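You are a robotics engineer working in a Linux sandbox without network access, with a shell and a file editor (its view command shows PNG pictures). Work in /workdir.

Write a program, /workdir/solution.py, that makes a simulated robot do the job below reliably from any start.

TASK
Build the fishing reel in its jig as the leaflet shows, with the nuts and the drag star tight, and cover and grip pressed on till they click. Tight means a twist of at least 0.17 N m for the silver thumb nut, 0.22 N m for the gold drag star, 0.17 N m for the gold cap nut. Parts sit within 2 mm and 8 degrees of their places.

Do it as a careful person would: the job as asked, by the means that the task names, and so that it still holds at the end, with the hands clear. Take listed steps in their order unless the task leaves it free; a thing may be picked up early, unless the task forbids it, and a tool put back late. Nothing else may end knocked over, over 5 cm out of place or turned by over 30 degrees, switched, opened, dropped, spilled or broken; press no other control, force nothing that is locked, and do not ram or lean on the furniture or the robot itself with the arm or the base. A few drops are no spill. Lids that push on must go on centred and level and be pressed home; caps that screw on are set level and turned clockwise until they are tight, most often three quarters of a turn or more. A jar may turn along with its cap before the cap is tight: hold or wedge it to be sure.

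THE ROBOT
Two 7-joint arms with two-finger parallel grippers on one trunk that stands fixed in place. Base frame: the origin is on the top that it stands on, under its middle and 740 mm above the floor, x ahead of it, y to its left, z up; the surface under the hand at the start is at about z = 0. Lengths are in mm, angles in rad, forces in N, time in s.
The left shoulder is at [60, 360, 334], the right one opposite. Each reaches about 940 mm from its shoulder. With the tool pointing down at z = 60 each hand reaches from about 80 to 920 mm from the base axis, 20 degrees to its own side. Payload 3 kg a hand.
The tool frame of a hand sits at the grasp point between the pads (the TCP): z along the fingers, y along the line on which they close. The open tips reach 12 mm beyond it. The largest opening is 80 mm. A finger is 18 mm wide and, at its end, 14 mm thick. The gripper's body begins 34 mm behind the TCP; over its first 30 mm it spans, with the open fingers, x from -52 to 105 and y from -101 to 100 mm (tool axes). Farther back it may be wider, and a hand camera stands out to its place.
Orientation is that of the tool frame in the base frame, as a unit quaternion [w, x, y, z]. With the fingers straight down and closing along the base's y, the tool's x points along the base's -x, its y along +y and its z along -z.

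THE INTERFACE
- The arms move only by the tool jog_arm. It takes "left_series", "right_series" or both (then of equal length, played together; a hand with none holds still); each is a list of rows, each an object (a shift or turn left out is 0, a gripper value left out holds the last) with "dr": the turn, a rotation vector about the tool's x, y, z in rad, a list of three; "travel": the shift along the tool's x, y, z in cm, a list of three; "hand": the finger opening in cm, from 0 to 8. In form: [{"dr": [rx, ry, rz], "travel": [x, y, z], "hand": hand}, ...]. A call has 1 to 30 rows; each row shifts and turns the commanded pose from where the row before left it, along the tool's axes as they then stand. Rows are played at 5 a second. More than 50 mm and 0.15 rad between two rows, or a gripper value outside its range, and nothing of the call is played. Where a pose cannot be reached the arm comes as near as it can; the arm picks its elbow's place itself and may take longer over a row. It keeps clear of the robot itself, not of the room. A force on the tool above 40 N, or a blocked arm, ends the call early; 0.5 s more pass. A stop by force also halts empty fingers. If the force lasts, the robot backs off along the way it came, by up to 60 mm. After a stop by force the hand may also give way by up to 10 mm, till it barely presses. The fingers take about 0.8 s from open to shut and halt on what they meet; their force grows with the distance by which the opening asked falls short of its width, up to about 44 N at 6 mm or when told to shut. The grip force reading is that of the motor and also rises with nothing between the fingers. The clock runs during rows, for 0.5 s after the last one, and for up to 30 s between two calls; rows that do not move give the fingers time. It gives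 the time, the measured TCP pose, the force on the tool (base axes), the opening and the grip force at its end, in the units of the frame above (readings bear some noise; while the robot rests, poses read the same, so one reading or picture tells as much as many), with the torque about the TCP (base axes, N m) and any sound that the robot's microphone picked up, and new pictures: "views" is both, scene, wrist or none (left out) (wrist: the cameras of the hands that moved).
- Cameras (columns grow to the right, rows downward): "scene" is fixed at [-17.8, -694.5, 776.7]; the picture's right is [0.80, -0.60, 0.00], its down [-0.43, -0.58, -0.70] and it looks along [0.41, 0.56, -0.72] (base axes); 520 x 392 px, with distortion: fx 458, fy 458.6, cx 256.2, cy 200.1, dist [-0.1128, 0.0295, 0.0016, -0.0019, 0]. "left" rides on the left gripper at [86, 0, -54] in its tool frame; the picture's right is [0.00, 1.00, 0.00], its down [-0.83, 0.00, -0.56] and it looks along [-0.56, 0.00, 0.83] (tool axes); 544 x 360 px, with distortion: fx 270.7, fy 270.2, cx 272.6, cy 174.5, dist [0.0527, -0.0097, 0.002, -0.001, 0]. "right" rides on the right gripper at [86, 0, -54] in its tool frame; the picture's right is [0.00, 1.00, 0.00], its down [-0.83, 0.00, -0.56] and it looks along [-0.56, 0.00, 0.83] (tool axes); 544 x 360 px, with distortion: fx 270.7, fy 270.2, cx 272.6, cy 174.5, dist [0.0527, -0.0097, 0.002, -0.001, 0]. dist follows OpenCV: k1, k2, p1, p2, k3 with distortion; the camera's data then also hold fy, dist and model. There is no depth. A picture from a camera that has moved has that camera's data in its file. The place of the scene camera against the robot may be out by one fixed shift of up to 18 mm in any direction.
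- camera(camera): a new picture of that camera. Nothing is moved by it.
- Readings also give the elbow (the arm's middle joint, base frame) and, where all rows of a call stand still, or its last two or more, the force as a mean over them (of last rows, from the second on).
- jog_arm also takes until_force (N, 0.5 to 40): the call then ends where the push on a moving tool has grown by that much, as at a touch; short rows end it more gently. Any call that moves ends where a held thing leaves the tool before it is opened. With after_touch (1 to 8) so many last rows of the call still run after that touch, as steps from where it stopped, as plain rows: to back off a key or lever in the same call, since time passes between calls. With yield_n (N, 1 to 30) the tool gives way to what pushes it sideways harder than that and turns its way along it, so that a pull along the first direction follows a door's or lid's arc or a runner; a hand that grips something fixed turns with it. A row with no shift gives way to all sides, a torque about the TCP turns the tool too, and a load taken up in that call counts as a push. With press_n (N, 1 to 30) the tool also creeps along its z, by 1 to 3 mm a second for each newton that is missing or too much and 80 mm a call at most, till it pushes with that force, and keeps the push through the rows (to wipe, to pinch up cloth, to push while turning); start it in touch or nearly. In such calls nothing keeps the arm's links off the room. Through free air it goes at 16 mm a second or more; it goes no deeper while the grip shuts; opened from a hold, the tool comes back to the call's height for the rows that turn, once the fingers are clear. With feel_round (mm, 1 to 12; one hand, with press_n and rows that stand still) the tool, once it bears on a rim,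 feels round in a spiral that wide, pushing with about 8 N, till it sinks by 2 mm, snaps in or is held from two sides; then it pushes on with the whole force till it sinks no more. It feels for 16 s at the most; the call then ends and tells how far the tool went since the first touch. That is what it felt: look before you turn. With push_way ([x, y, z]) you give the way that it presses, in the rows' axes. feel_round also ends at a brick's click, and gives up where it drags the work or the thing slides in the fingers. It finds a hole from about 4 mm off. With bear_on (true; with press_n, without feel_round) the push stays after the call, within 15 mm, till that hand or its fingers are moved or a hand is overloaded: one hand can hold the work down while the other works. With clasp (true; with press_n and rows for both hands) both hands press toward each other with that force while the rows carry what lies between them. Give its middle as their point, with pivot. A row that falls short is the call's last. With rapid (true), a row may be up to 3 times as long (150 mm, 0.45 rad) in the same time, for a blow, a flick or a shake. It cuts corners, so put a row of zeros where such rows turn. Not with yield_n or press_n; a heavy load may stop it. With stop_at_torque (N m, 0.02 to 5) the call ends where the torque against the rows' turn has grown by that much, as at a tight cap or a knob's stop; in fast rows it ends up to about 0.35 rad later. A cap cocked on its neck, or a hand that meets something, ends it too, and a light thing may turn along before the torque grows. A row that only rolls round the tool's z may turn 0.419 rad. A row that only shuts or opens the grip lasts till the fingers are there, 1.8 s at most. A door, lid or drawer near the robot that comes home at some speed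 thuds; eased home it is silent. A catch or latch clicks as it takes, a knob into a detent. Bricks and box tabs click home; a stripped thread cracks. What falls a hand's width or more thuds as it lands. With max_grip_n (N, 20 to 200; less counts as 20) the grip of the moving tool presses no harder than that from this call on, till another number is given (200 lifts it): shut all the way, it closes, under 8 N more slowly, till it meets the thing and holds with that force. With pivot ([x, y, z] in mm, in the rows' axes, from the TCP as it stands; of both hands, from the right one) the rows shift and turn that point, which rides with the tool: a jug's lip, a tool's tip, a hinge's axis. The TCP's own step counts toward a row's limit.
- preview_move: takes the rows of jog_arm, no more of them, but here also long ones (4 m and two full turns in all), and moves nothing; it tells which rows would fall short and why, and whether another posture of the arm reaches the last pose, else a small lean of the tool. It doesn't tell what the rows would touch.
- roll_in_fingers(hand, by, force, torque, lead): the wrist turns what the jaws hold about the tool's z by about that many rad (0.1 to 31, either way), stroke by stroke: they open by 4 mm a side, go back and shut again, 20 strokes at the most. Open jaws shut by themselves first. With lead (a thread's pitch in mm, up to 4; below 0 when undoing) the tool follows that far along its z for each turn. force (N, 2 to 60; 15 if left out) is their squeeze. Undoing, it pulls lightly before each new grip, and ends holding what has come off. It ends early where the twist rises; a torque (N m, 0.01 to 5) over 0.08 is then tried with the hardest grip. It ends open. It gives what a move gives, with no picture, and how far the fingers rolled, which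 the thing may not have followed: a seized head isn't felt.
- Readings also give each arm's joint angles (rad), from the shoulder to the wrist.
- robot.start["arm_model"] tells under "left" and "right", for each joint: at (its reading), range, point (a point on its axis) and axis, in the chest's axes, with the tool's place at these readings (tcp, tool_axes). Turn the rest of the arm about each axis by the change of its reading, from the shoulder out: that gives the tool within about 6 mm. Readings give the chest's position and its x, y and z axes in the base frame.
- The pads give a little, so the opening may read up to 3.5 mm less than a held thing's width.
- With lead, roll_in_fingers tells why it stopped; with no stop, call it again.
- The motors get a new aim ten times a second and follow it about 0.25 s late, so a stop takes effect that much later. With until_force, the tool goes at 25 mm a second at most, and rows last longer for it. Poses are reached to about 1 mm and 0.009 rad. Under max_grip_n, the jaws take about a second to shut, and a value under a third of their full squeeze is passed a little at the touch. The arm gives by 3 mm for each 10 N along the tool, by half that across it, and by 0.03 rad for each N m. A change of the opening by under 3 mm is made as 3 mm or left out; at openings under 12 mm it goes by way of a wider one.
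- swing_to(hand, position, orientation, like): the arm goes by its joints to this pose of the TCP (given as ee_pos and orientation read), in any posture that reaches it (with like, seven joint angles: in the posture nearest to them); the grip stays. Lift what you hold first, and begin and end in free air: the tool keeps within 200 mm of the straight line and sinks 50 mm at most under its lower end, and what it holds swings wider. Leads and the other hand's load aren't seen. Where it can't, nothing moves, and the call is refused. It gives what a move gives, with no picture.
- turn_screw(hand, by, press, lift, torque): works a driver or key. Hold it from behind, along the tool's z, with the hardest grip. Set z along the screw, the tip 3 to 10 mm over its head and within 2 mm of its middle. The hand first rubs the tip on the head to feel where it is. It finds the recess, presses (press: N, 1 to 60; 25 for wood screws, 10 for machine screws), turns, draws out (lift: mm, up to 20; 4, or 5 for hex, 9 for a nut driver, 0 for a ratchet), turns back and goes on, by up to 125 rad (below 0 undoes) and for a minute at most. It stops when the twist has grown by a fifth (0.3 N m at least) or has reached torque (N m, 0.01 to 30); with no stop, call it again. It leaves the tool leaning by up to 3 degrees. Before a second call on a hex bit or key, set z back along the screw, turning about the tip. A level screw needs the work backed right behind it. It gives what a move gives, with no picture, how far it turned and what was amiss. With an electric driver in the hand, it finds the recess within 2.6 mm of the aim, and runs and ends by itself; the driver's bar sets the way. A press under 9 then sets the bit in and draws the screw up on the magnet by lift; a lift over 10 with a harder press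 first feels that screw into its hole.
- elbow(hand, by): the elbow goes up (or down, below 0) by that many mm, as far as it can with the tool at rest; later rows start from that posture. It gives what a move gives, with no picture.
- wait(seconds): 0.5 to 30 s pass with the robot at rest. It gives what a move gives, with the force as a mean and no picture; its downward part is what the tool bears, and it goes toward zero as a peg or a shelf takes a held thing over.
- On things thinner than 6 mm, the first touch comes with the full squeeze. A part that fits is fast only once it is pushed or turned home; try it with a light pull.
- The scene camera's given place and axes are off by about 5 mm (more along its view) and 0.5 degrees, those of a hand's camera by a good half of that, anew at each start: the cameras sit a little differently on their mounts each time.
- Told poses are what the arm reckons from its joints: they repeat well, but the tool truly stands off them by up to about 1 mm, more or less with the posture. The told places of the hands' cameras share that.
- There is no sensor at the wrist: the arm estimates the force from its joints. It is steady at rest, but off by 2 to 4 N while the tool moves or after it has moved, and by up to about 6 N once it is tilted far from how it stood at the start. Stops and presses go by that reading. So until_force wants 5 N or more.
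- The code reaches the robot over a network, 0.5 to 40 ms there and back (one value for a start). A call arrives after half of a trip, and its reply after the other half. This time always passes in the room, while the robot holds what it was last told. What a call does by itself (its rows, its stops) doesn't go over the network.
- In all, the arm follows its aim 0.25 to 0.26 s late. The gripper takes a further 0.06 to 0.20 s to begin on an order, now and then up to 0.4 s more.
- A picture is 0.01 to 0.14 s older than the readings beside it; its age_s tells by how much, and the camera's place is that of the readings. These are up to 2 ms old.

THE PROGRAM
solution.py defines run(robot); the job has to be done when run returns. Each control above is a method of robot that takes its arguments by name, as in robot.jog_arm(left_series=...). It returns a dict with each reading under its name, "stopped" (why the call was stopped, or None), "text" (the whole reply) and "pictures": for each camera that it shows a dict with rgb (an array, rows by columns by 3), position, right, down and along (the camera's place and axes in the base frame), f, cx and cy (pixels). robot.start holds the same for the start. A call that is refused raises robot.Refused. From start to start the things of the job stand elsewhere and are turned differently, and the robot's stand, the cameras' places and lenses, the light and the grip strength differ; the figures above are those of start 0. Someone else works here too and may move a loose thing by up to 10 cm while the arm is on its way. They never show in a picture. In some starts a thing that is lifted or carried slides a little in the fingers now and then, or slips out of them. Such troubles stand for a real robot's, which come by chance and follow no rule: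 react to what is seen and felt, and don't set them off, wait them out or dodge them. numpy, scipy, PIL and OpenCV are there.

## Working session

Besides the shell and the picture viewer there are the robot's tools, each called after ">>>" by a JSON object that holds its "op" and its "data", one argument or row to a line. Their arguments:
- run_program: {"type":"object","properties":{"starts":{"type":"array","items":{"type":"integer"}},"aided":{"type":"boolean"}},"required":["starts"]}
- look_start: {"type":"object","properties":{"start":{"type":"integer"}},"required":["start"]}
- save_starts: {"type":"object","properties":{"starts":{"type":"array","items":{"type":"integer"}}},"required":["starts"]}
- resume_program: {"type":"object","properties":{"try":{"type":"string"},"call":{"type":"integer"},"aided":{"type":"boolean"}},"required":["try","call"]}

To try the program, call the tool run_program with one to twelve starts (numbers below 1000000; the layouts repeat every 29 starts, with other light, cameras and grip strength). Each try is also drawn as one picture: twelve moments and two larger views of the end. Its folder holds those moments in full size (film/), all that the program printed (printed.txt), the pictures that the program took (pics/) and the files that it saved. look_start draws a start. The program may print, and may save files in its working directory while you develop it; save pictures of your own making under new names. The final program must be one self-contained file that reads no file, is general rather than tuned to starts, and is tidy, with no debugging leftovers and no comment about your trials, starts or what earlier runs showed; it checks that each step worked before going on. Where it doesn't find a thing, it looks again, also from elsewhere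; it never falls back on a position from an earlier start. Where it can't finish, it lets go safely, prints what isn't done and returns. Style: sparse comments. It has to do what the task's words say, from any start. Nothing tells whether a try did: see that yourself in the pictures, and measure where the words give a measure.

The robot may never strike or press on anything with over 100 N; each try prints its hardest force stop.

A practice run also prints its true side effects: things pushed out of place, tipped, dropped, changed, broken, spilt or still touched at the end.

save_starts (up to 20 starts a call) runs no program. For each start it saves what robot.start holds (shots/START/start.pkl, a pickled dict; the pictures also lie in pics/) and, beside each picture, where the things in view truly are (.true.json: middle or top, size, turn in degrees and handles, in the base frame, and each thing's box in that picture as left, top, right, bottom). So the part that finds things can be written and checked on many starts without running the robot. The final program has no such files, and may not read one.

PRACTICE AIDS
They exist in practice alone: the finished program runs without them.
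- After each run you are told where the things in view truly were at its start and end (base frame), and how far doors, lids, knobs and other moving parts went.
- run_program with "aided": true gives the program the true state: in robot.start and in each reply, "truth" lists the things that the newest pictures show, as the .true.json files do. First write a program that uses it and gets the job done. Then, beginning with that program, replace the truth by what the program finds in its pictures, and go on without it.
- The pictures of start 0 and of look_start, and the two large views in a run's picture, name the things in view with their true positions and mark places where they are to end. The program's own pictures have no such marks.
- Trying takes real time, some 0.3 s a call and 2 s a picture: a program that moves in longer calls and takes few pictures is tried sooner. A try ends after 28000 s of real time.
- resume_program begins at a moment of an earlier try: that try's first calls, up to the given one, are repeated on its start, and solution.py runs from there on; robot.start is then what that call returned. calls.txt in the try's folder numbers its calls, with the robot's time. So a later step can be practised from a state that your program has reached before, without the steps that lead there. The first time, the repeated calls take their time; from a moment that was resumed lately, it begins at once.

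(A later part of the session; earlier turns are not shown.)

```bash
cd /workdir; ls; ls dev; wc -l dev/*.py
```

```text
__pycache__
dev
pics
runs
shots
solution.py
start0
arm.py
bench.py
build.sh
devlib.py
devrun.py
exp.py
fake.py
find.py
geo.py
hand.py
kin.py
load.py
match.py
mos.py
old
parts.py
plan.py
room.py
scout.py
shape.py
show.py
steps.py
t_find.py
view.py
work.py
   198 dev/arm.py
   120 dev/bench.py
    57 dev/devlib.py
    15 dev/devrun.py
    22 dev/exp.py
    23 dev/fake.py
   167 dev/find.py
    76 dev/geo.py
    65 dev/hand.py
    61 dev/kin.py
    38 dev/load.py
    96 dev/match.py
    12 dev/mos.py
    64 dev/parts.py
   150 dev/plan.py
    82 dev/room.py
    99 dev/scout.py
   163 dev/shape.py
    28 dev/show.py
    57 dev/steps.py
    21 dev/t_find.py
   141 dev/view.py
   218 dev/work.py
  1973 total
```

```bash
cd /workdir/dev; cat geo.py shape.py parts.py steps.py
```

```text
from collections import namedtuple
from functools import cache, cached_property, reduce
from itertools import product

import cv2
import numpy as np
from scipy import ndimage
from scipy.optimize import linear_sum_assignment
from scipy.sparse.csgraph import dijkstra
from scipy.spatial import ConvexHull, cKDTree
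from scipy.spatial.transform import Rotation

X, Y, Z = np.eye(3)
DOWN = np.diag([-1.0, 1.0, -1.0])
deg = np.radians


def unit(v):
    return v / np.maximum(np.linalg.norm(v, axis=-1, keepdims=True), 1e-9)


def wrap(a, period=2 * np.pi):
    return (a + period / 2) % period - period / 2


def skew(v):
    return np.array([[0, -v[2], v[1]], [v[2], 0, -v[0]], [-v[1], v[0], 0]])


def turn(v):
    return Rotation.from_rotvec(np.array(v, float)).as_matrix()


def rotvec(rot):
    return Rotation.from_matrix(rot).as_rotvec()


def align(a, b):
    """The smallest turn that takes the direction a to b."""
    axis = np.cross(a, b)
    angle = np.arctan2(np.linalg.norm(axis), np.dot(a, b))
    return turn(unit(axis if axis.any() else np.cross(a, [0.6, 0.8, 0.1])) * angle)


def pose(place=(0, 0, 0), rot=np.eye(3)):
    t = np.tile(np.eye(4), (*np.broadcast_shapes(np.shape(place)[:-1], rot.shape[:-2]), 1, 1))
    t[..., :3, :3], t[..., :3, 3] = rot, place
    return t


def spin(angle):
    return pose(rot=turn(np.multiply.outer(angle, Z)))


def inv(t):
    return np.linalg.inv(t)


def apply(t, points):
    return points @ t[:3, :3].T + t[:3, 3]


def shifted(t, by):
    return pose(t[..., :3, 3] + by, t[..., :3, :3])


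def tilt_of(t):
    return np.arccos(np.clip(t[..., 2, 2], -1, 1))


def yaw_of(t):
    return np.arctan2(t[1, 0] - t[0, 1], t[0, 0] + t[1, 1])


def lattice(*axes):
    return np.stack(np.meshgrid(*axes, indexing="ij"), -1).astype(float)
GOLD, SILVER, BLACK, BRAID, WOOD, OTHER = range(6)
OUTLOOKS = np.array([[np.sqrt(1 - z * z) * np.cos(2.39996 * i), np.sqrt(1 - z * z) * np.sin(2.39996 * i), z]
                     for i, z in enumerate(np.linspace(-1, 1, 240))])


def circle(r, x=0.0, y=0.0):
    a = np.linspace(0, 2 * np.pi, int(np.clip(4 * r, 20, 120)), endpoint=False)
    return np.c_[x + r * np.cos(a), y + r * np.sin(a)]


def oblong(dx, dy, x=0.0, y=0.0):
    return np.array([[-dx, -dy], [dx, -dy], [dx, dy], [-dx, dy]]) / 2 + [x, y]


def hull(*outlines):
    return cv2.convexHull(np.vstack(outlines).astype(np.float32))[:, 0].astype(float)


def prism(material, outline, foot, top):
    return material, outline, np.array([[0.0, foot], [0.0, top]])


def lathe(material, *profile, at=(0.0, 0.0)):
    """A turned body from (radius, height) pairs, bottom first."""
    widest = max(r for r, _ in profile)
    return material, circle(widest, *at), np.array(profile, float) - [widest, 0]


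def rod(material, radius, foot, top, at=(0.0, 0.0)):
    return lathe(material, (radius, foot), (radius, top), at=at)


class Shape:
    """A body made of upright convex solids; one without a material cuts a hole."""

    def __init__(self, *solids, cell=0.5, detail=90):
        self.cell, self.detail, self.slab = cell, detail, int(solids[0][0] == WOOD)
        self.clouds = [np.vstack([np.c_[o + grow * unit(o - o.mean(0)), np.full(len(o), z)] for grow, z in profile[k:k + 2]])
                       for material, o, profile in solids if material is not None for k in range(len(profile) - 1)]
        corners = np.vstack(self.clouds)
        wrapping = ConvexHull(corners)
        self.corners, self.facets = corners[wrapping.vertices], np.unique(wrapping.equations.round(3), axis=0)
        self.low, self.high = corners.min(0), corners.max(0)
        self.middle, self.radius = (self.low + self.high) / 2, np.linalg.norm(self.high - self.low) / 2
        self.origin = self.low - 2 * cell
        self.grid = np.full(np.ceil((self.high - self.low) / cell).astype(int) + 4, -1, np.int8)
        x, y, z = (self.origin[i] + (np.arange(n) + 0.5) * cell for i, n in enumerate(self.grid.shape))
        rows = []
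        for material, outline, profile in solids:
            sides = np.c_[np.roll(outline, -1, 0) - outline, np.zeros(len(outline))]
            normals = unit(np.cross(sides, Z))
            outside = reduce(np.maximum, ((x[:, None] - p[0]) * n[0] + (y - p[1]) * n[1] for p, n in zip(outline, normals)))
            grown = np.interp(z, profile[:, 1], profile[:, 0], -np.inf, -np.inf)
            self.grid[outside[..., None] < grown] = -1 if material is None else material
            rows += self.edges_of(outline, sides, normals, profile, -1 if material is None else 1)
        self.keep_open_edges(np.array(rows))
        self.sample_skin()
        self.sketches = {}

    @cached_property
    def rests(self):
        """The directions that point down when the body lies still on a flat top."""
        centre = self.origin + (np.argwhere(self.grid >= 0).mean(0) + 0.5) * self.cell
        normals, levels = self.facets[:, :3], self.facets[:, 3]
        feet = centre - (normals @ centre + levels)[:, None] * normals
        return unit(normals[(feet @ normals.T + levels).max(1) < 0.05])

    def material(self, points):
        index = np.clip(((points - self.origin) / self.cell).astype(int), 0, np.array(self.grid.shape) - 1)
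        return self.grid[index[..., 0], index[..., 1], index[..., 2]]

    def edges_of(self, outline, sides, normals, profile, sign):
        """Rows of point, tangent, the two faces' normals, sharpness and length."""
        def spread(length):
            n = max(1, round(length / (3 * self.cell)))
            return [((i + 0.5) / n, length / n) for i in range(n)]

        rises = np.diff(profile, axis=0)
        slopes = np.vstack([[0, -1], unit(rises[:, ::-1] * [1, -1]), [0, 1]])
        rows, round_one = [], np.ptp(profile[:, 0]) > 0
        for start, side, normal, before in zip(np.c_[outline, 0 * outline[:, 0]], sides, normals, np.roll(normals, 1, 0)):
            faces, last = (sign * slopes @ [n, Z] for n in (normal, before))
            for k, level in enumerate(profile @ [normal, Z]):
                size = 1 + round_one * profile[k, 0] / (np.ptp(outline[:, 0]) / 2)
                rows += [[*(start + t * side + level), *unit(side), *faces[k], *faces[k + 1], 1, length * size]
                         for t, length in spread(np.linalg.norm(side))]
            for k in np.flatnonzero(rises[:, 1] > 0):
                foot, way = np.array([profile[k], rises[k]]) @ [unit(normal + before), Z]
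                rows += [[*(start + foot + t * way), *unit(way), *faces[k + 1], *last[k + 1], normal @ before < 0.75, length]
                         for t, length in spread(np.linalg.norm(way))]
        return rows

    def keep_open_edges(self, rows):
        point, a, b, sharp = rows[:, :3], rows[:, 6:9].copy(), rows[:, 9:12].copy(), rows[:, 12] > 0
        lap = np.where(sharp, (a * b).sum(1), 0)[:, None]
        a, b = (1.3 * self.cell * (p - lap * q) / (1 - lap ** 2) for p, q in ((a, b), (b, a)))
        around = np.array([self.material(point + i * a + j * b) for i in (-1, 1) for j in (-1, 1)])
        count = (around >= 0).sum(0)
        for which, odd_one, flip in ((3, around[1] < 0, 6), (3, around[2] < 0, 9), (1, around[1] >= 0, 9), (1, around[2] >= 0, 6)):
            rows[(count == which) & odd_one & sharp, flip:flip + 3] *= -1
        mixed = (count == 2) & (around.max(0) != np.where(around < 0, 9, around).min(0))
        keep = np.where(sharp, (count % 2 == 1) | mixed, (around[0] >= 0) & (around[3] < 0))
        self.point, self.tangent, self.face_a, self.face_b = np.split(rows[keep, :12], 4, 1)
        self.sharp, self.length, self.inner = sharp[keep], rows[keep, 13], (sharp & (count > 1))[keep]

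    def sample_skin(self):
        solid = self.grid >= 0
        points = self.origin + (np.argwhere(solid & ~ndimage.binary_erosion(solid)) + 0.5) * self.cell
        spacing = max(1.5, self.cell * np.sqrt(len(points) / 1500))
        mixed = np.random.default_rng(0).permutation(len(points))
        _, keep, count = np.unique(points[mixed] // spacing, axis=0, return_index=True, return_counts=True)
        self.skin, self.skin_area = points[mixed[keep]], count * self.cell ** 2
        offsets = np.argwhere(np.ones((5, 5, 5))) - 2
        self.skin_normal = unit((self.material(self.skin[:, None] + offsets * self.cell) < 0) @ offsets.astype(float))
        self.skin_material = self.material(self.skin)
        rims = self.point[self.sharp & ~self.inner]
        shell = np.vstack([rims[np.unique(rims // (4 * self.cell), axis=0, return_index=True)[1]],
                           self.skin[np.unique(self.skin // 3.5, axis=0, return_index=True)[1]]])
        self.shell = shell[shell[:, 2] > self.clouds[0][:, 2].max() + 1] if self.slab else shell

    def hides(self, points, eye):
        """Whether the body stands between these points and the eye, all in its own frame."""
        way = unit(eye - points)
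        with np.errstate(divide="ignore", invalid="ignore"):
            a, b = (self.low - points) / way, (self.high - points) / way
        near = np.maximum(np.nanmax(np.minimum(a, b), 1), 0)
        far = np.minimum(np.nanmin(np.maximum(a, b), 1), np.linalg.norm(eye - points, axis=1))
        hit = near < far
        if hit.any():
            steps = np.linspace(0, 1, int(np.clip((far - near)[hit].max() / 1.5, 3, 60)))
            along = near[hit, None] + (far - near)[hit, None] * steps
            hit[hit] = (self.material(points[hit, None] + along[..., None] * way[hit, None]) >= 0).any(1)
        return hit

    def seen_edges(self, eye):
        """The edge points in view, and which of them lie on an outline."""
        way = eye - self.point
        a, b = (way * self.face_a).sum(1) > 0, (way * self.face_b).sum(1) > 0
        index = np.flatnonzero(np.where(self.inner, a & b, np.where(self.sharp, a | b, a != b)))
        off = self.point[index] + 1.6 * self.cell * unit(self.face_a[index] + self.face_b[index])
        index = index[~self.hides(off, eye)]
        return index, (a != b)[index]

    def seen_skin(self, eye):
        """The skin points in view, and the area that each one shows."""
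        facing = (unit(eye - self.skin) * self.skin_normal).sum(1)
        index = np.flatnonzero(facing > 0.1)
        index = index[~self.hides(self.skin[index] + 2.5 * self.cell * self.skin_normal[index], eye)]
        return index, (facing * self.skin_area)[index]

    def sketch(self, outlook):
        """A few skin and edge points as seen from one of the outlooks: point, normal or tangent, material, weight."""
        if outlook not in self.sketches:
            eye, rows = self.middle + (250 + self.radius) * OUTLOOKS[outlook], []
            skin, area = self.seen_skin(eye)
            edges, outline = self.seen_edges(eye)
            length = self.length[edges] * np.linalg.norm(np.cross(self.tangent[edges], OUTLOOKS[outlook]), axis=1)
            for table, weight in ((np.c_[self.skin, self.skin_normal, self.skin_material][skin], area),
                                  (np.c_[self.point, self.tangent, self.length][edges], length * 3 * self.cell * (1 + outline))):
                picks = np.searchsorted(np.cumsum(weight), (np.arange(self.detail) + 0.5) / self.detail * weight.sum())
                rows.append(np.c_[table[picks], np.full(self.detail, weight.sum() / self.detail)])
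            self.sketches[outlook] = np.vstack(rows).astype(np.float32)
        return self.sketches[outlook]
def polar(r, angle):
    return r * np.cos(deg(angle)), r * np.sin(deg(angle))


LONG_RODS, SHORT_RODS = [polar(44, 110), polar(44, -110)], [polar(44, 30), polar(44, -30)]
SHAFT, PIN, TUBES = (-25.0, 0.0), (62.0, 0.0), [(0.0, 22.0), (0.0, -22.0)]
STAR_ARMS = [hull(circle(3.6, 9, 0), circle(4.3, 22.7, 0)) @ turn(Z * a)[:2, :2].T for a in deg(np.arange(0, 360, 72))]


def bore(top, at=(0.0, 0.0), radius=3.1, chamfer=1.5):
    return lathe(None, (radius + chamfer, 0), (radius, chamfer), (radius, top - chamfer), (radius + chamfer, top), at=at)


SOLIDS = {
    "bush": [lathe(GOLD, (7.3, 0), (7.3, 6.7), (11, 6.7), (11, 16)), lathe(None, (3.3, 0), (3.3, 14.3), (5, 16))],
    "spool": [lathe(SILVER, (3, 0), (3, 5.2), (35.5, 5.2), (35.5, 7.2), (28.7, 10.2), (28.7, 61.5), (35.5, 65), (35.5, 67)),
              rod(BRAID, 28.7, 10.2, 61.5), lathe(None, (28.3, 62.7), (34, 67)),
              lathe(SILVER, (7.2, 62.7), (7.2, 71.8), (3.1, 71.8), (3.1, 91.5))],
    "pillar": [rod(SILVER, 6.5, 0, 64), bore(64)],
    "foot": [*(rod(SILVER, 6.5, 0, 64, at) for at in TUBES), prism(SILVER, oblong(5, 44, 3), 20, 44),
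             prism(SILVER, oblong(12, 20, 11), 24, 40), prism(SILVER, oblong(3.5, 91.5, 17.7), 23, 41),
             *(bore(64, at) for at in TUBES)],
    "head plate": [rod(BLACK, 52, 0, 9), rod(GOLD, 52, 3.5, 5.5), rod(SILVER, 6, 9, 58, SHAFT), prism(SILVER, oblong(7.8, 5.8, *SHAFT), 58, 65.5),
                   rod(SILVER, 2.8, 65.5, 74.6, SHAFT), *(rod(None, 2.9, 0, 9, at) for at in LONG_RODS + SHORT_RODS + [(0, 0)])],
    "nut": [lathe(SILVER, (7, 0), (7, 4), (12.6, 4), (12.6, 14)), rod(None, 2.7, 0, 14)],
    "gear": [rod(GOLD, 16.7, 0, 10), bore(10, radius=6.2, chamfer=1)],
    "pinion": [rod(SILVER, 6.5, 0, 12), bore(12, radius=3.2, chamfer=1)],
    "black washer": [rod(BLACK, 15, 0, 2.5), rod(None, 6.1, 0, 2.5)],
    "steel washer": [rod(SILVER, 15, 0, 3), rod(None, 6.3, 0, 3)],
    "sleeve": [lathe(SILVER, (15, 0), (15, 2), (9, 2), (9, 17)), rod(None, 6, 0, 17)],
    "cover": [prism(BLACK, hull(circle(21.4), circle(11.2, 25)), 0, 25), prism(None, hull(circle(19), circle(9, 25)), 0, 22),
              rod(None, 9.4, 0, 25)],
    "star": [rod(GOLD, 10.4, 0, 11.7), *(prism(GOLD, arm, 2, 10.7) for arm in STAR_ARMS), rod(None, 5.8, 0, 12)],
    "crank": [prism(SILVER, hull(circle(9, -15), circle(9, *PIN)), 0, 8), prism(None, oblong(8.3, 6.3), 0, 8),
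              rod(SILVER, 2.8, 8, 29.5, PIN)],
    "cap": [lathe(GOLD, (12.4, 0), (12.4, 10.3), (9.2, 14)), rod(None, 3, 0, 10)],
    "grip": [lathe(BLACK, (7.5, 0), (7.5, 5), (11, 5), (13.4, 8), (13.4, 28), (9.4, 32)), rod(None, 3.1, 0, 24)],
    "jig": [prism(WOOD, hull(*(circle(6, x, y) for x in (-66.5, 66.5) for y in (-66.5, 66.5))), 0, 18),
            rod(BLACK, 51.8, 18, 27), rod(None, 7.8, 20, 27), *(rod(SILVER, 2.7, 27, 110, at) for at in LONG_RODS),
            *(rod(SILVER, 2.7, 27, 97.5, at) for at in SHORT_RODS),
            *(rod(SILVER, 6.1, 18, 24.3, polar(59, a)) for a in (45, 135, 225, 315))],
    "left board": [prism(WOOD, oblong(220, 320), 0, 10), prism(WOOD, oblong(8, 16, -61, 100), 10, 33),
                   rod(WOOD, 10, 10, 18, (-70, -125)), rod(WOOD, 11, 10, 24, (55, 110)),
                   *(rod(WOOD, 2.4, 10, 22, at) for at in ((-72, -60.5), (-72, -5.5), (-78, 78), (-78, 122)))],
    "right board": [prism(WOOD, oblong(220, 320), 0, 10), *(prism(WOOD, oblong(26, 8, 68, y), 10, 18) for y in (-100, -64)),
                    *(lathe(WOOD, (10, 10), (10, 18), (4.5, 18), (4.5, 22), at=(-5, y)) for y in (125, 55, -15)),
                    rod(WOOD, 2.5, 10, 15, (-75, 125))],
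    "post": [rod(BLACK, 51, 0, 75), prism(BLACK, oblong(112, 60, 20), 75, 108), prism(BLACK, oblong(90, 56, -55), 100, 400)],
    "arm base": [prism(OTHER, hull(circle(72), oblong(26, 192, -8), oblong(2, 136, -140)), 0, 27),
                 prism(OTHER, hull(circle(66), oblong(40, 160, -30), oblong(2, 130, -140)), 27, 80)],
    "leaflet": [prism(OTHER, np.array([[0.0, 0], [193, 0], [134, 265]]), -210, 210)],
}

SEATS = {"pillar": (0, [(-72, -60.5, 10), (-72, -5.5, 10)]), "steel washer": (1, [(-5, 55, 18)]),
         "black washer": (1, [(-5, 125, 18), (-5, -15, 18)])}
LARGE = ["spool", "head plate", "foot", "crank", "cover", "star"]
SMALL = ["bush", "gear", "cap", "pillar", "pillar", "nut", "nut", "pinion", "steel washer", "sleeve",
         "black washer", "black washer", "grip"]


@cache
def shape_of(kind):
    coarse = {"post": 3.0, "arm base": 3.0, "leaflet": 4.0, "left board": 1.0, "right board": 1.0}
    return Shape(*SOLIDS[kind], cell=coarse.get(kind, 0.5), detail=500 if kind in ("jig", *coarse) else 90)
# A line along which the pads may close on a part, and the directions from which they may do so.
Site = namedtuple("Site", "at width low high azimuths cost", defaults=((0,), 0.0))
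AROUND, ACROSS = tuple(range(0, 360, 20)), (0, 180)
SITES = {
    "bush": [Site((0, 0), 22, 6.7, 16)],
    "spool": [Site((0, 0), 6.2, 72, 91), Site((0, 0), 71, 65, 67, cost=3)],
    "pillar": [Site((0, 0), 13, 40, 64)],
    "foot": [Site((0, 0), 57, 40, 64, ACROSS), *(Site(at, 13, 44, 64, AROUND, 4) for at in TUBES)],
    "head plate": [Site(SHAFT, 12, 25, 57, AROUND)],
    "nut": [Site((0, 0), 25, 4, 14)],
    "gear": [Site((0, 0), 34, 0, 10)],
    "pinion": [Site((0, 0), 13.6, 0, 12)],
    "black washer": [Site((0, 0), 30, 0, 2.5)],
    "steel washer": [Site((0, 0), 30, 0, 3)],
    "sleeve": [Site((0, 0), 18, 2, 17)],
    "cover": [Site((0, 0), 43, 5, 25, ACROSS), Site((0, 0), 43, 5, 25, (20, 160, 200, 340), 1)],
    "star": [Site((7, 0), 52, 2, 10.7, ACROSS)],
    "crank": [*(Site((x, 0), 18, 0, 8, ACROSS, abs(x - 14) / 15) for x in (14, 0, 32)), Site(PIN, 5.6, 10, 29, AROUND, 5)],
    "cap": [Site((0, 0), 24.8, 0, 10.3)],
    "grip": [Site((0, 0), 26.8, 8, 28)],
}
SPINS = {"foot": 1, "head plate": 1, "cover": 1, "crank": 1, "star": 5}
REVERSIBLE = ("pillar", "foot", "gear", "pinion", "black washer", "steel washer")

# The leaflet's steps. Heights are over the bench: where the part ends, and where it first meets its host.
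Step = namedtuple("Step", "kind host at seat entry lean drop finish", defaults=(0, 0, None))
STEPS = [
    Step("bush", "jig", (0, 0), 21, 27.5, -8),
    Step("spool", "jig", (0, 0), 24.3, 37, 15),
    Step("foot", "jig", (polar(44, 30)[0], 0), 27, 97.5, 60, 50),
    *(Step("pillar", "jig", at, 27, 110, 15, 25) for at in LONG_RODS),
    Step("head plate", "jig", (0, 0), 91, 115, 15),
    *(Step("nut", "head plate", at, 100, 110, finish="screw") for at in LONG_RODS),
    Step("pinion", "head plate", (0, 0), 100, 115, 30, 3),
    Step("gear", "head plate", SHAFT, 100, 149, 30, 20),
    Step("black washer", "head plate", SHAFT, 110, 149, 30, 15),
    Step("steel washer", "head plate", SHAFT, 112.5, 149, 30, 15),
    Step("black washer", "head plate", SHAFT, 115.5, 149, 30, 15),
    Step("sleeve", "head plate", SHAFT, 118, 149, 30, 10),
    Step("cover", "head plate", SHAFT, 100, 113, 30, finish="click"),
    Step("star", "head plate", SHAFT, 135, 149, finish="screw"),
    Step("crank", "head plate", SHAFT, 149, 156.5, 15),
    Step("cap", "head plate", SHAFT, 157, 165.6, finish="screw"),
    Step("grip", "crank", PIN, 157, 178.5, finish="click"),
]


def usual_down(kind):
    return X if kind == "foot" else -Z


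@cache
def twins(kind, spins=None):
    """The turns of a part's own frame that leave it looking the same."""
    turns = spin(np.linspace(0, 2 * np.pi, spins or SPINS.get(kind, 36), endpoint=False))
    flip = pose(Z * shape_of(kind).high[2], turn(X * np.pi))
    return np.vstack([turns, flip @ turns]) if kind in REVERSIBLE else turns
```

```bash
cd /workdir/dev; cat view.py hand.py kin.py room.py
```

```text
def sample(image, pixels, how=cv2.INTER_LINEAR):
    return cv2.remap(image, pixels.astype(np.float32), None, how, borderMode=cv2.BORDER_REPLICATE)


def blur(image, sigma):
    return cv2.GaussianBlur(image.astype(np.float32), (0, 0), sigma)


def above(value, level, width):
    return np.clip((value - level) / (2 * width) + 0.5, 0, 1)


def white_of(picture):
    """The camera's colour cast, read from the open grey fingers in the picture's corners."""
    corners = np.log(blur(picture["rgb"], 1.5) + 6)[-25:, np.r_[:60, -60:0]].reshape(-1, 3)
    grey = corners[corners.mean(1) >= np.median(corners.mean(1))].mean(0)
    return np.exp(np.clip(grey - grey.mean(), -0.12, 0.12)).astype(np.float32)


class View:
    """One picture of a hand camera."""

    def __init__(self, picture, hand, tool, gap, mount, white):
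        self.hand, self.tool, self.gap, self.mount = hand, tool, gap, mount
        self.rgb, self.white = picture["rgb"], white
        self.size = np.array(self.rgb.shape[1::-1])
        self.focal = np.array([picture["f"], picture.get("fy", picture["f"])])
        self.centre = np.array([picture["cx"], picture["cy"]])
        self.dist = np.array(picture.get("dist", np.zeros(5)), float)
        axes = Rotation.from_matrix(np.c_[picture["right"], picture["down"], picture["along"]]).as_matrix()
        self.told = pose(picture["position"], axes)
        self.tone = np.log(blur(self.rgb, 0.6) / white + 14) @ np.float32([[0.33, 1.3, 0.6], [0.34, -1.3, 0.6], [0.33, 0, -1.2]])
        self.bare = np.pad(np.ones(self.size[::-1] - 4, np.uint8), 2)
        self.free = self.bare

    @property
    def frame(self):
        return self.told @ self.mount

    @property
    def eye(self):
        return self.frame[:3, 3]

    def project(self, points):
        return self.pixels(apply(inv(self.frame), points))

    def pixels(self, p):
        depth = np.maximum(p[..., 2], 1e-3)
        x, y = np.clip(p[..., 0] / depth, -1.5, 1.5), np.clip(p[..., 1] / depth, -1.5, 1.5)
        k1, k2, p1, p2, k3 = self.dist.tolist()
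        r = x * x + y * y
        radial = 1 + r * (k1 + r * (k2 + r * k3))
        bent = [x * radial + 2 * p1 * x * y + p2 * (r + 2 * x * x), y * radial + 2 * p2 * x * y + p1 * (r + 2 * y * y)]
        return np.stack(bent, -1) * self.focal.astype(p.dtype) + self.centre.astype(p.dtype)

    def rays(self, pixels):
        plain = (np.reshape(pixels, (-1, 1, 2)).astype(float) - self.centre) / self.focal
        plain = cv2.undistortPoints(plain, np.eye(3), self.dist)[:, 0]
        return unit(np.c_[plain, np.ones(len(plain))]) @ self.frame[:3, :3].T

    def cells(self, pixels):
        """Row and column of each pixel; those outside the picture get its rim, which is never free."""
        index = np.clip(pixels + 0.5, 0, self.size - 1).astype(np.int32)
        return index[..., 1], index[..., 0]

    def frames(self, points, radius=0.0):
        """Whether balls round these points reach into the picture."""
        p = apply(inv(self.frame), points)
        return (np.abs(p[..., :2]) < p[..., 2:] * self.size / self.focal / 2 + radius).all(-1) & (p[..., 2] > 0)

    def shows(self, points):
        return (self.free[self.cells(self.project(points))] > 0) & self.frames(points)

    def cover(self, mask, points, margin):
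        """Blank the outline of a convex cloud of points."""
        p = apply(inv(self.frame), points)
        if not self.frames(points).all():
            ends = p[::max(1, len(p) // 8)]
            p = np.vstack([p, np.linspace(ends[:, None], ends[None], 25).reshape(-1, 3)])
        p = p[p[:, 2] > 5]
        if len(p):
            outline = cv2.convexHull(np.round(self.pixels(p)).astype(np.int32))
            cv2.fillConvexPoly(mask, outline, 0)
            if margin:
                cv2.polylines(mask, [outline], True, 0, 2 * margin)

    def screen(self, things, target=None):
        """Leave out the pixels of these things, or only of their pieces that may hide the target."""
        self.free = self.bare.copy()
        limit, level = (np.linalg.norm(target.middle - self.eye), target.points[:, 2].min() + 2) if target else (np.inf, -np.inf)
        for thing in things:
            if thing.kind.endswith("board") or not self.frames(thing.middle, 1.5 * thing.shape.radius):
                continue
            for cloud in thing.shape.clouds[thing.shape.slab:]:
                cloud = apply(thing.pose, cloud)
                if np.linalg.norm(cloud.mean(0) - self.eye) < limit and cloud[:, 2].max() > level:
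                    self.cover(self.free, cloud, round(1.5 + thing.shape.cell))

    @cached_property
    def evidence(self):
        """Per pixel, from -100 to 100: each material facing up and facing aside, then edges of 8 slants."""
        light = np.log(blur(self.rgb, 0.6) / self.white + 8)
        red, blue, light = light[..., 0] - light[..., 1], light[..., 2] - light[..., 1], light.mean(2)
        mat = above(-red, 0.08, 0.03) * above(red, -0.45, 0.1) * above(blue, -0.3, 0.05)
        wood = above(red, 0.1, 0.03) * above(-blue, 0.2, 0.04) * above(blue, -0.6, 0.05)
        ground = (mat + wood)[::4, ::4] + 1e-3
        level = blur(ground * (light - 0.33 * wood)[::4, ::4], 10) / blur(ground, 10)
        light = light - cv2.resize(level, self.size)
        grey = above(-np.hypot(red + 0.01, np.minimum(blue, np.maximum(blue - 0.08, 0))), -0.085, 0.035)
        bright, dark = above(light, 0.6, 0.15), above(-light, 0.75, 0.25)
        gold = above(red, -0.03, 0.05) * np.maximum(above(-blue, 0.6, 0.06), above(-blue, 0.17, 0.05) * above(light, 0.72, 0.08))
        braid = above(-red, 0.45, 0.1)
        silver = np.maximum(grey * above(light, 0.2, 0.15), bright * (1 - gold) * above(blue, -0.17, 0.04))
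        black = np.maximum(grey * above(-light, -0.7, 0.15), 0.8 * dark * (1 - gold) * (1 - braid))
        plain = (mat + wood) * above(light - 0.33 * wood, -0.3, 0.15)
        maps = [2 * gold - 1, np.maximum(2 * gold - 1, 0.6 * dark - 0.6),
                2 * silver - 1, np.maximum(grey, silver) * 0.8 - 0.2 * plain - np.maximum(gold, braid),
                2 * black - 1, 2 * black - 1, 2 * braid - 1, np.maximum(2 * braid - 1, dark - 1),
                wood - mat, np.maximum(wood - mat, dark - 1), 1 - 2 * mat, 1 - 2 * (mat + wood)]
        across, down = (cv2.Sobel(self.tone, -1, i, 1 - i, scale=0.125) for i in (1, 0))
        xx, xy, yy = ((a * b).sum(2) for a, b in ((across, across), (across, down), (down, down)))
        for angle in np.arange(8) * np.pi / 8:
            c, s = np.float32([np.cos(angle), np.sin(angle)])
            steep = np.sqrt(np.maximum(c * c * xx + 2 * c * s * xy + s * s * yy, 0))
            steep = np.maximum(steep - 1.2 * np.sqrt(np.maximum(xx + yy - steep ** 2, 0)) - 0.015, 0)
            maps.append(1.6 * blur(steep / (steep + 0.08), 0.6) - 0.35)
        return (100 * np.clip(np.dstack(maps), -1, 1)).astype(np.int8)

    def edge_offsets(self, pixels, normals, reach):
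        """Distance along each normal to the likeliest edge, and how strong that edge is."""
        steps = np.arange(-reach - 1, reach + 1.1, 0.5)
        across = normals[:, ::-1] * [1, -1]
        line = pixels[:, None] + steps[:, None] * normals[:, None]
        profile = sum(sample(self.tone, line + s * across[:, None], cv2.INTER_CUBIC) for s in (-1, 0, 1)) / 3
        slope = np.linalg.norm(profile[:, 2:] - profile[:, :-2], axis=2)
        left, mid, right = slope[:, :-2], slope[:, 1:-1], slope[:, 2:]
        steps = steps[2:-2]
        merit = np.where((mid >= left) & (mid >= right), mid / (mid + 0.15), 0) * np.exp(-0.7 * (steps / reach) ** 2)
        pick = np.arange(len(pixels)), merit.argmax(1)
        shift = 0.25 * (right[pick] - left[pick]) / np.maximum(2 * mid[pick] - left[pick] - right[pick], 1e-6)
        return steps[pick[1]] + np.clip(shift, -0.25, 0.25), mid[pick] * (merit[pick] > 0)
CAMERA, CAMERA_AXIS = np.array([86.0, 0, -54]), unit(np.array([-0.563, 0, 0.826]))

# Boxes in the tool frame: middle, half sizes, pitch. A finger's y counts from its pad.
BODY_BOXES = [((0, 0, -44), (18.5, 103, 10), 0), ((0, 0, -65), (21, 104, 11), 0), ((0, 0, -97), (25, 104, 21), 0),
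              ((-40, 0, -64), (13, 16.5, 19), 0), ((93, 0, -67), (13, 13, 13), -0.6), ((55, 0, -86), (33, 5, 5), -0.35),
              ((0, 22, -143), (46, 70, 28), 0)]
FINGER_BOXES = [((0, 7.8, 2.1), (9.2, 7.8, 10.1), 0), ((0, 15, -14), (10, 7, 6), 0), ((0, 19, -27), (10.5, 7, 7), 0)]
CORNERS = np.argwhere(np.ones((2, 2, 2))) * 2.0 - 1
BODY_CORNERS = np.vstack([CORNERS * half @ turn(Y * pitch).T + middle for middle, half, pitch in BODY_BOXES])


def box_distance(points, boxes):
    least = np.full(points.shape[:-1], np.inf, np.float32)
    for middle, half, pitch in boxes:
        x, y, z = (points[..., i] - np.float32(middle[i]) for i in range(3))
        if pitch:
            c, s = np.float32([np.cos(pitch), np.sin(pitch)])
            x, z = c * x - s * z, s * x + c * z
        x, y, z = (np.abs(v) - np.float32(h) for v, h in zip((x, y, z), half))
        outside = np.sqrt(np.maximum(x, 0) ** 2 + np.maximum(y, 0) ** 2 + np.maximum(z, 0) ** 2)
        least = np.minimum(least, outside + np.minimum(np.maximum(np.maximum(x, y), z), 0))
    return least


def hand_distance(points, gap):
    """Distance of points in the tool frame from the hand."""
    beside = points.copy()
    beside[..., 1] = np.abs(points[..., 1]) - gap / 2
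    return np.minimum(box_distance(points, BODY_BOXES), box_distance(beside, FINGER_BOXES))


def finger_clouds(gap):
    return [(CORNERS * half + middle + Y * gap / 2) * [1, side, 1] for middle, half, _ in FINGER_BOXES for side in (1, -1)]


def into_tools(tools, points):
    return ((points - tools[:, None, :3, 3]) @ tools[:, :3, :3]).astype(np.float32)


def from_tools(tools, points):
    return points @ tools[:, :3, :3].mT + tools[:, None, :3, 3]


def link_balls(chain, q):
    """The arm as balls: the first 6 stand with the base, then come upper arm, elbow, forearm and wrist."""
    tool, p, a = chain.forward(q)
    shoulder, elbow, wrist = p[:, 0], p[:, 3], p[:, 4]
    foot, bend = shoulder * [1, 1, 0], wrist + unit(a[:, 4]) * ((elbow - wrist) * a[:, 4]).sum(1, keepdims=True)
    balls = [(foot + [-10, 0, 30], 88), (foot + Z * 100, 75), (foot + Z * 175, 62), (foot + Z * 250, 68),
             (shoulder + 55 * a[:, 1], 66), (shoulder - 55 * a[:, 1], 66)]
    balls += [(shoulder + t * (p[:, 2] - shoulder), 64) for t in (0.35, 0.6, 0.85)]
    balls += [(elbow + s * a[:, 3], 62) for s in (-50, 50)]
    balls += [(wrist + t * (bend - wrist), 60) for t in (0.9, 0.7, 0.5, 0.3)]
    balls += [(wrist + s * a[:, 5], 54) for s in (-45, 45)]
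    balls += [(tool[:, :3, 3] - d * tool[:, :3, 2], 48) for d in (185, 240)]
    return tool, np.stack([b[0] for b in balls], 1), np.array([b[1] for b in balls], float)


def view_poses(target, distances, slopes, headings):
    """Tool poses whose camera looks at the target, sloping from the vertical."""
    tools = []
    for distance, slope, heading in product(distances, slopes, headings):
        rot = turn(Z * deg(heading)) @ turn(Y * (np.arcsin(-CAMERA_AXIS[0]) - deg(slope))) @ DOWN
        tools.append(pose(target - rot @ (CAMERA + distance * CAMERA_AXIS), rot))
    return np.array(tools)
class Chain:
    """Kinematics of one arm, for batches of postures."""

    def __init__(self, model, chest_pos, chest_axes):
        axes = np.array(chest_axes, float)
        self.at = np.array(model["at"])
        self.low, self.high = np.array(model["range"]).T
        self.point = np.array(model["point"]) @ axes + chest_pos
        self.axis = unit(np.array(model["axis"]) @ axes)
        self.tool = pose(np.array(model["tcp"]) @ axes + chest_pos, (np.array(model["tool_axes"]) @ axes).T)

    def forward(self, q):
        """Tool poses, and the place and axis of each joint."""
        q = np.atleast_2d(q)
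        rot, shift = np.tile(np.eye(3), (len(q), 1, 1)), np.zeros((len(q), 3))
        points, axes = [], []
        for j in range(7):
            points.append(rot @ self.point[j] + shift)
            axes.append(rot @ self.axis[j])
            k, a = skew(self.axis[j]), (q[:, j] - self.at[j])[:, None, None]
            rot = rot @ (np.eye(3) + np.sin(a) * k + (1 - np.cos(a)) * (k @ k))
            shift = points[-1] - rot @ self.point[j]
        tool = np.tile(np.eye(4), (len(q), 1, 1))
        tool[:, :3, :3] = rot @ self.tool[:3, :3]
        tool[:, :3, 3] = rot @ self.tool[:3, 3] + shift
        return tool, np.stack(points, 1), np.stack(axes, 1)

    def slack(self, q):
        return np.minimum(q - self.low, self.high - q)

    def solve(self, goals, seed=None, swivel=None, rounds=45):
        """Postures for tool poses and their distance from the joint stops (below 0: out of reach)."""
        goals = np.reshape(goals, (-1, 4, 4))
        q = self.guess(goals, swivel) if seed is None else np.array(np.broadcast_to(seed, (len(goals), 7)))
        for i in range(rounds):
            tool, points, axes = self.forward(q)
            miss = np.hstack([(goals[:, :3, 3] - tool[:, :3, 3]) / 300, rotvec(goals[:, :3, :3] @ tool[:, :3, :3].mT)])
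            jac = np.concatenate([np.cross(axes, tool[:, None, :3, 3] - points) / 300, axes], 2).mT
            ease = np.clip(self.slack(q) / 0.25, 0.02, 1)[:, :, None]
            inverse = ease * jac.mT @ np.linalg.inv(jac @ (ease * jac.mT) + 1e-4 * np.eye(6))
            wish = np.zeros_like(q)
            if i < rounds - 6:
                wish = 0.5 * (np.exp((self.low - q) / 0.2) - np.exp((q - self.high) / 0.2))
                if swivel is not None:
                    wish[:, 2] += 0.3 * (swivel - q[:, 2])
            step = wish + (inverse @ (miss - (jac @ wish[..., None])[..., 0])[..., None])[..., 0]
            step /= np.maximum(1, np.abs(step).max(1, keepdims=True) / 0.35)
            q = np.clip(q + step, self.low, self.high)
        return q, np.where(np.linalg.norm(miss, axis=1) < 0.002, self.slack(q).min(1), -1)

    def guess(self, goals, swivel):
        reach = goals[:, :3, 3] - 200 * goals[:, :3, 2] - self.point[0]
        q = np.tile([0, -0.2, 0, 2.3, 0, 1.1, 0.0], (len(goals), 1))
        q[:, 0] = np.arctan2(reach[:, 1], np.maximum(reach[:, 0], 30)) * self.axis[0, 2] - 0.8 * swivel
        q[:, 2] = swivel
        tool, _, axes = self.forward(q)
        x, want = tool[:, :3, 0], goals[:, :3, 0]
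        roll = np.arctan2((np.cross(x, want) * axes[:, 6]).sum(1), (x * want).sum(1))
        middle = (self.low[6] + self.high[6]) / 2
        q[:, 6] = np.clip(middle + wrap(roll - middle), self.low[6] + 0.1, self.high[6] - 0.1)
        return q
class Thing:
    def __init__(self, kind, place, score=0.0):
        self.kind, self.shape, self.pose, self.score = kind, shape_of(kind), place, score
        self.moves = 0

    @property
    def middle(self):
        return apply(self.pose, self.shape.middle)

    @property
    def points(self):
        return apply(self.pose, self.shape.shell)

    def touches(self, other):
        return (np.linalg.norm(self.middle - other.middle) < self.shape.radius + other.shape.radius + 3
                and cKDTree(other.points).query(self.points[::2], distance_upper_bound=3.5)[0].min() < 3.5)

    def meets(self, other):
        """Whether a good part of either body lies within the other's outline."""
        return any((apply(inv(b.pose) @ a.pose, a.shape.skin[::5]) @ b.shape.facets[:, :3].T + b.shape.facets[:, 3] < 3)
                   .all(1).mean() > 0.3 for a, b in ((self, other), (other, self)) if np.linalg.norm(a.middle - b.middle) < 90)


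class Room:
    """What is known to stand on the bench."""

    def __init__(self):
        self.jig = self.leaflet = None
        self.trunk, self.boards, self.parts, self.built = [Thing("post", pose())], [], [], []
        self.mat = np.array([[0.0, -500], [630, 590]])

    def things(self, without=()):
        return [t for t in (self.jig, self.leaflet, *self.trunk, *self.boards, *self.parts, *self.built)
                if t and t not in without]

    def seats(self, kind):
        board, spots = SEATS.get(kind, (0, []))
        return apply(self.boards[board].pose, np.reshape(spots, (-1, 3)))

    def floor(self, points, margin=0.0):
        """Height of the flat top under each point."""
        height = np.zeros(points.shape[:-1])
        for slab in filter(None, (*self.boards, self.jig)):
            corner = slab.shape.clouds[0].max(0)
            over = (np.abs(apply(inv(slab.pose), points)[..., :2]) < corner[:2] + margin).all(-1)
            height = np.where(over, np.maximum(height, corner[2]), height)
        return height

    def plain_floor(self, thing, same):
        """The height on which a thing must rest squarely, if it has nothing to lean on."""
        for seat in self.seats(thing.kind):
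            if np.linalg.norm(thing.middle - thing.shape.middle - seat) < 3.5:
                return None if any(thing.touches(t) for t in self.parts if t is not same) else seat[2]
        heights = np.r_[self.floor(thing.points, 2), self.floor(thing.points, -2)]
        if np.ptp(heights) == 0 and not any(thing.touches(t) for t in self.things([same])):
            return heights[0]

    def wall_distance(self, points):
        return (self.mat[1] - points[..., :2]).min(-1)

    def on_bench(self, points):
        return ((points[..., :2] > self.mat[0]) & (points[..., :2] < self.mat[1])).all(-1)

    def points(self, without=()):
        return np.vstack([thing.points for thing in self.things(without)])

    def hand_room(self, tools, gap, points, cap=20.0):
        """For each tool pose: the hand's distance from things and walls, and its height over the flat tops."""
        room, over = np.full((2, len(tools)), cap)
        for boxes, corners, spare in ((BODY_BOXES, BODY_CORNERS, 1), (FINGER_BOXES, np.vstack(finger_clouds(gap)), 0)):
            corners = from_tools(tools, corners)
            over = np.minimum(over, (corners[..., 2] - self.floor(corners, 2)).min(1) - spare)
            room = np.minimum(room, self.wall_distance(corners).min(1) - 5)
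            for i in range(0, len(tools), 16):
                box = corners[i:i + 16].reshape(-1, 3)
                near = points[((points > box.min(0) - cap) & (points < box.max(0) + cap)).all(1)]
                if len(near):
                    near = into_tools(tools[i:i + 16], near[::2] if spare and len(near) > 600 else near)
                    if not spare:
                        near[..., 1] = np.abs(near[..., 1]) - gap / 2
                    room[i:i + 16] = np.minimum(room[i:i + 16], box_distance(near, boxes).min(1) - spare)
        return room, over
```

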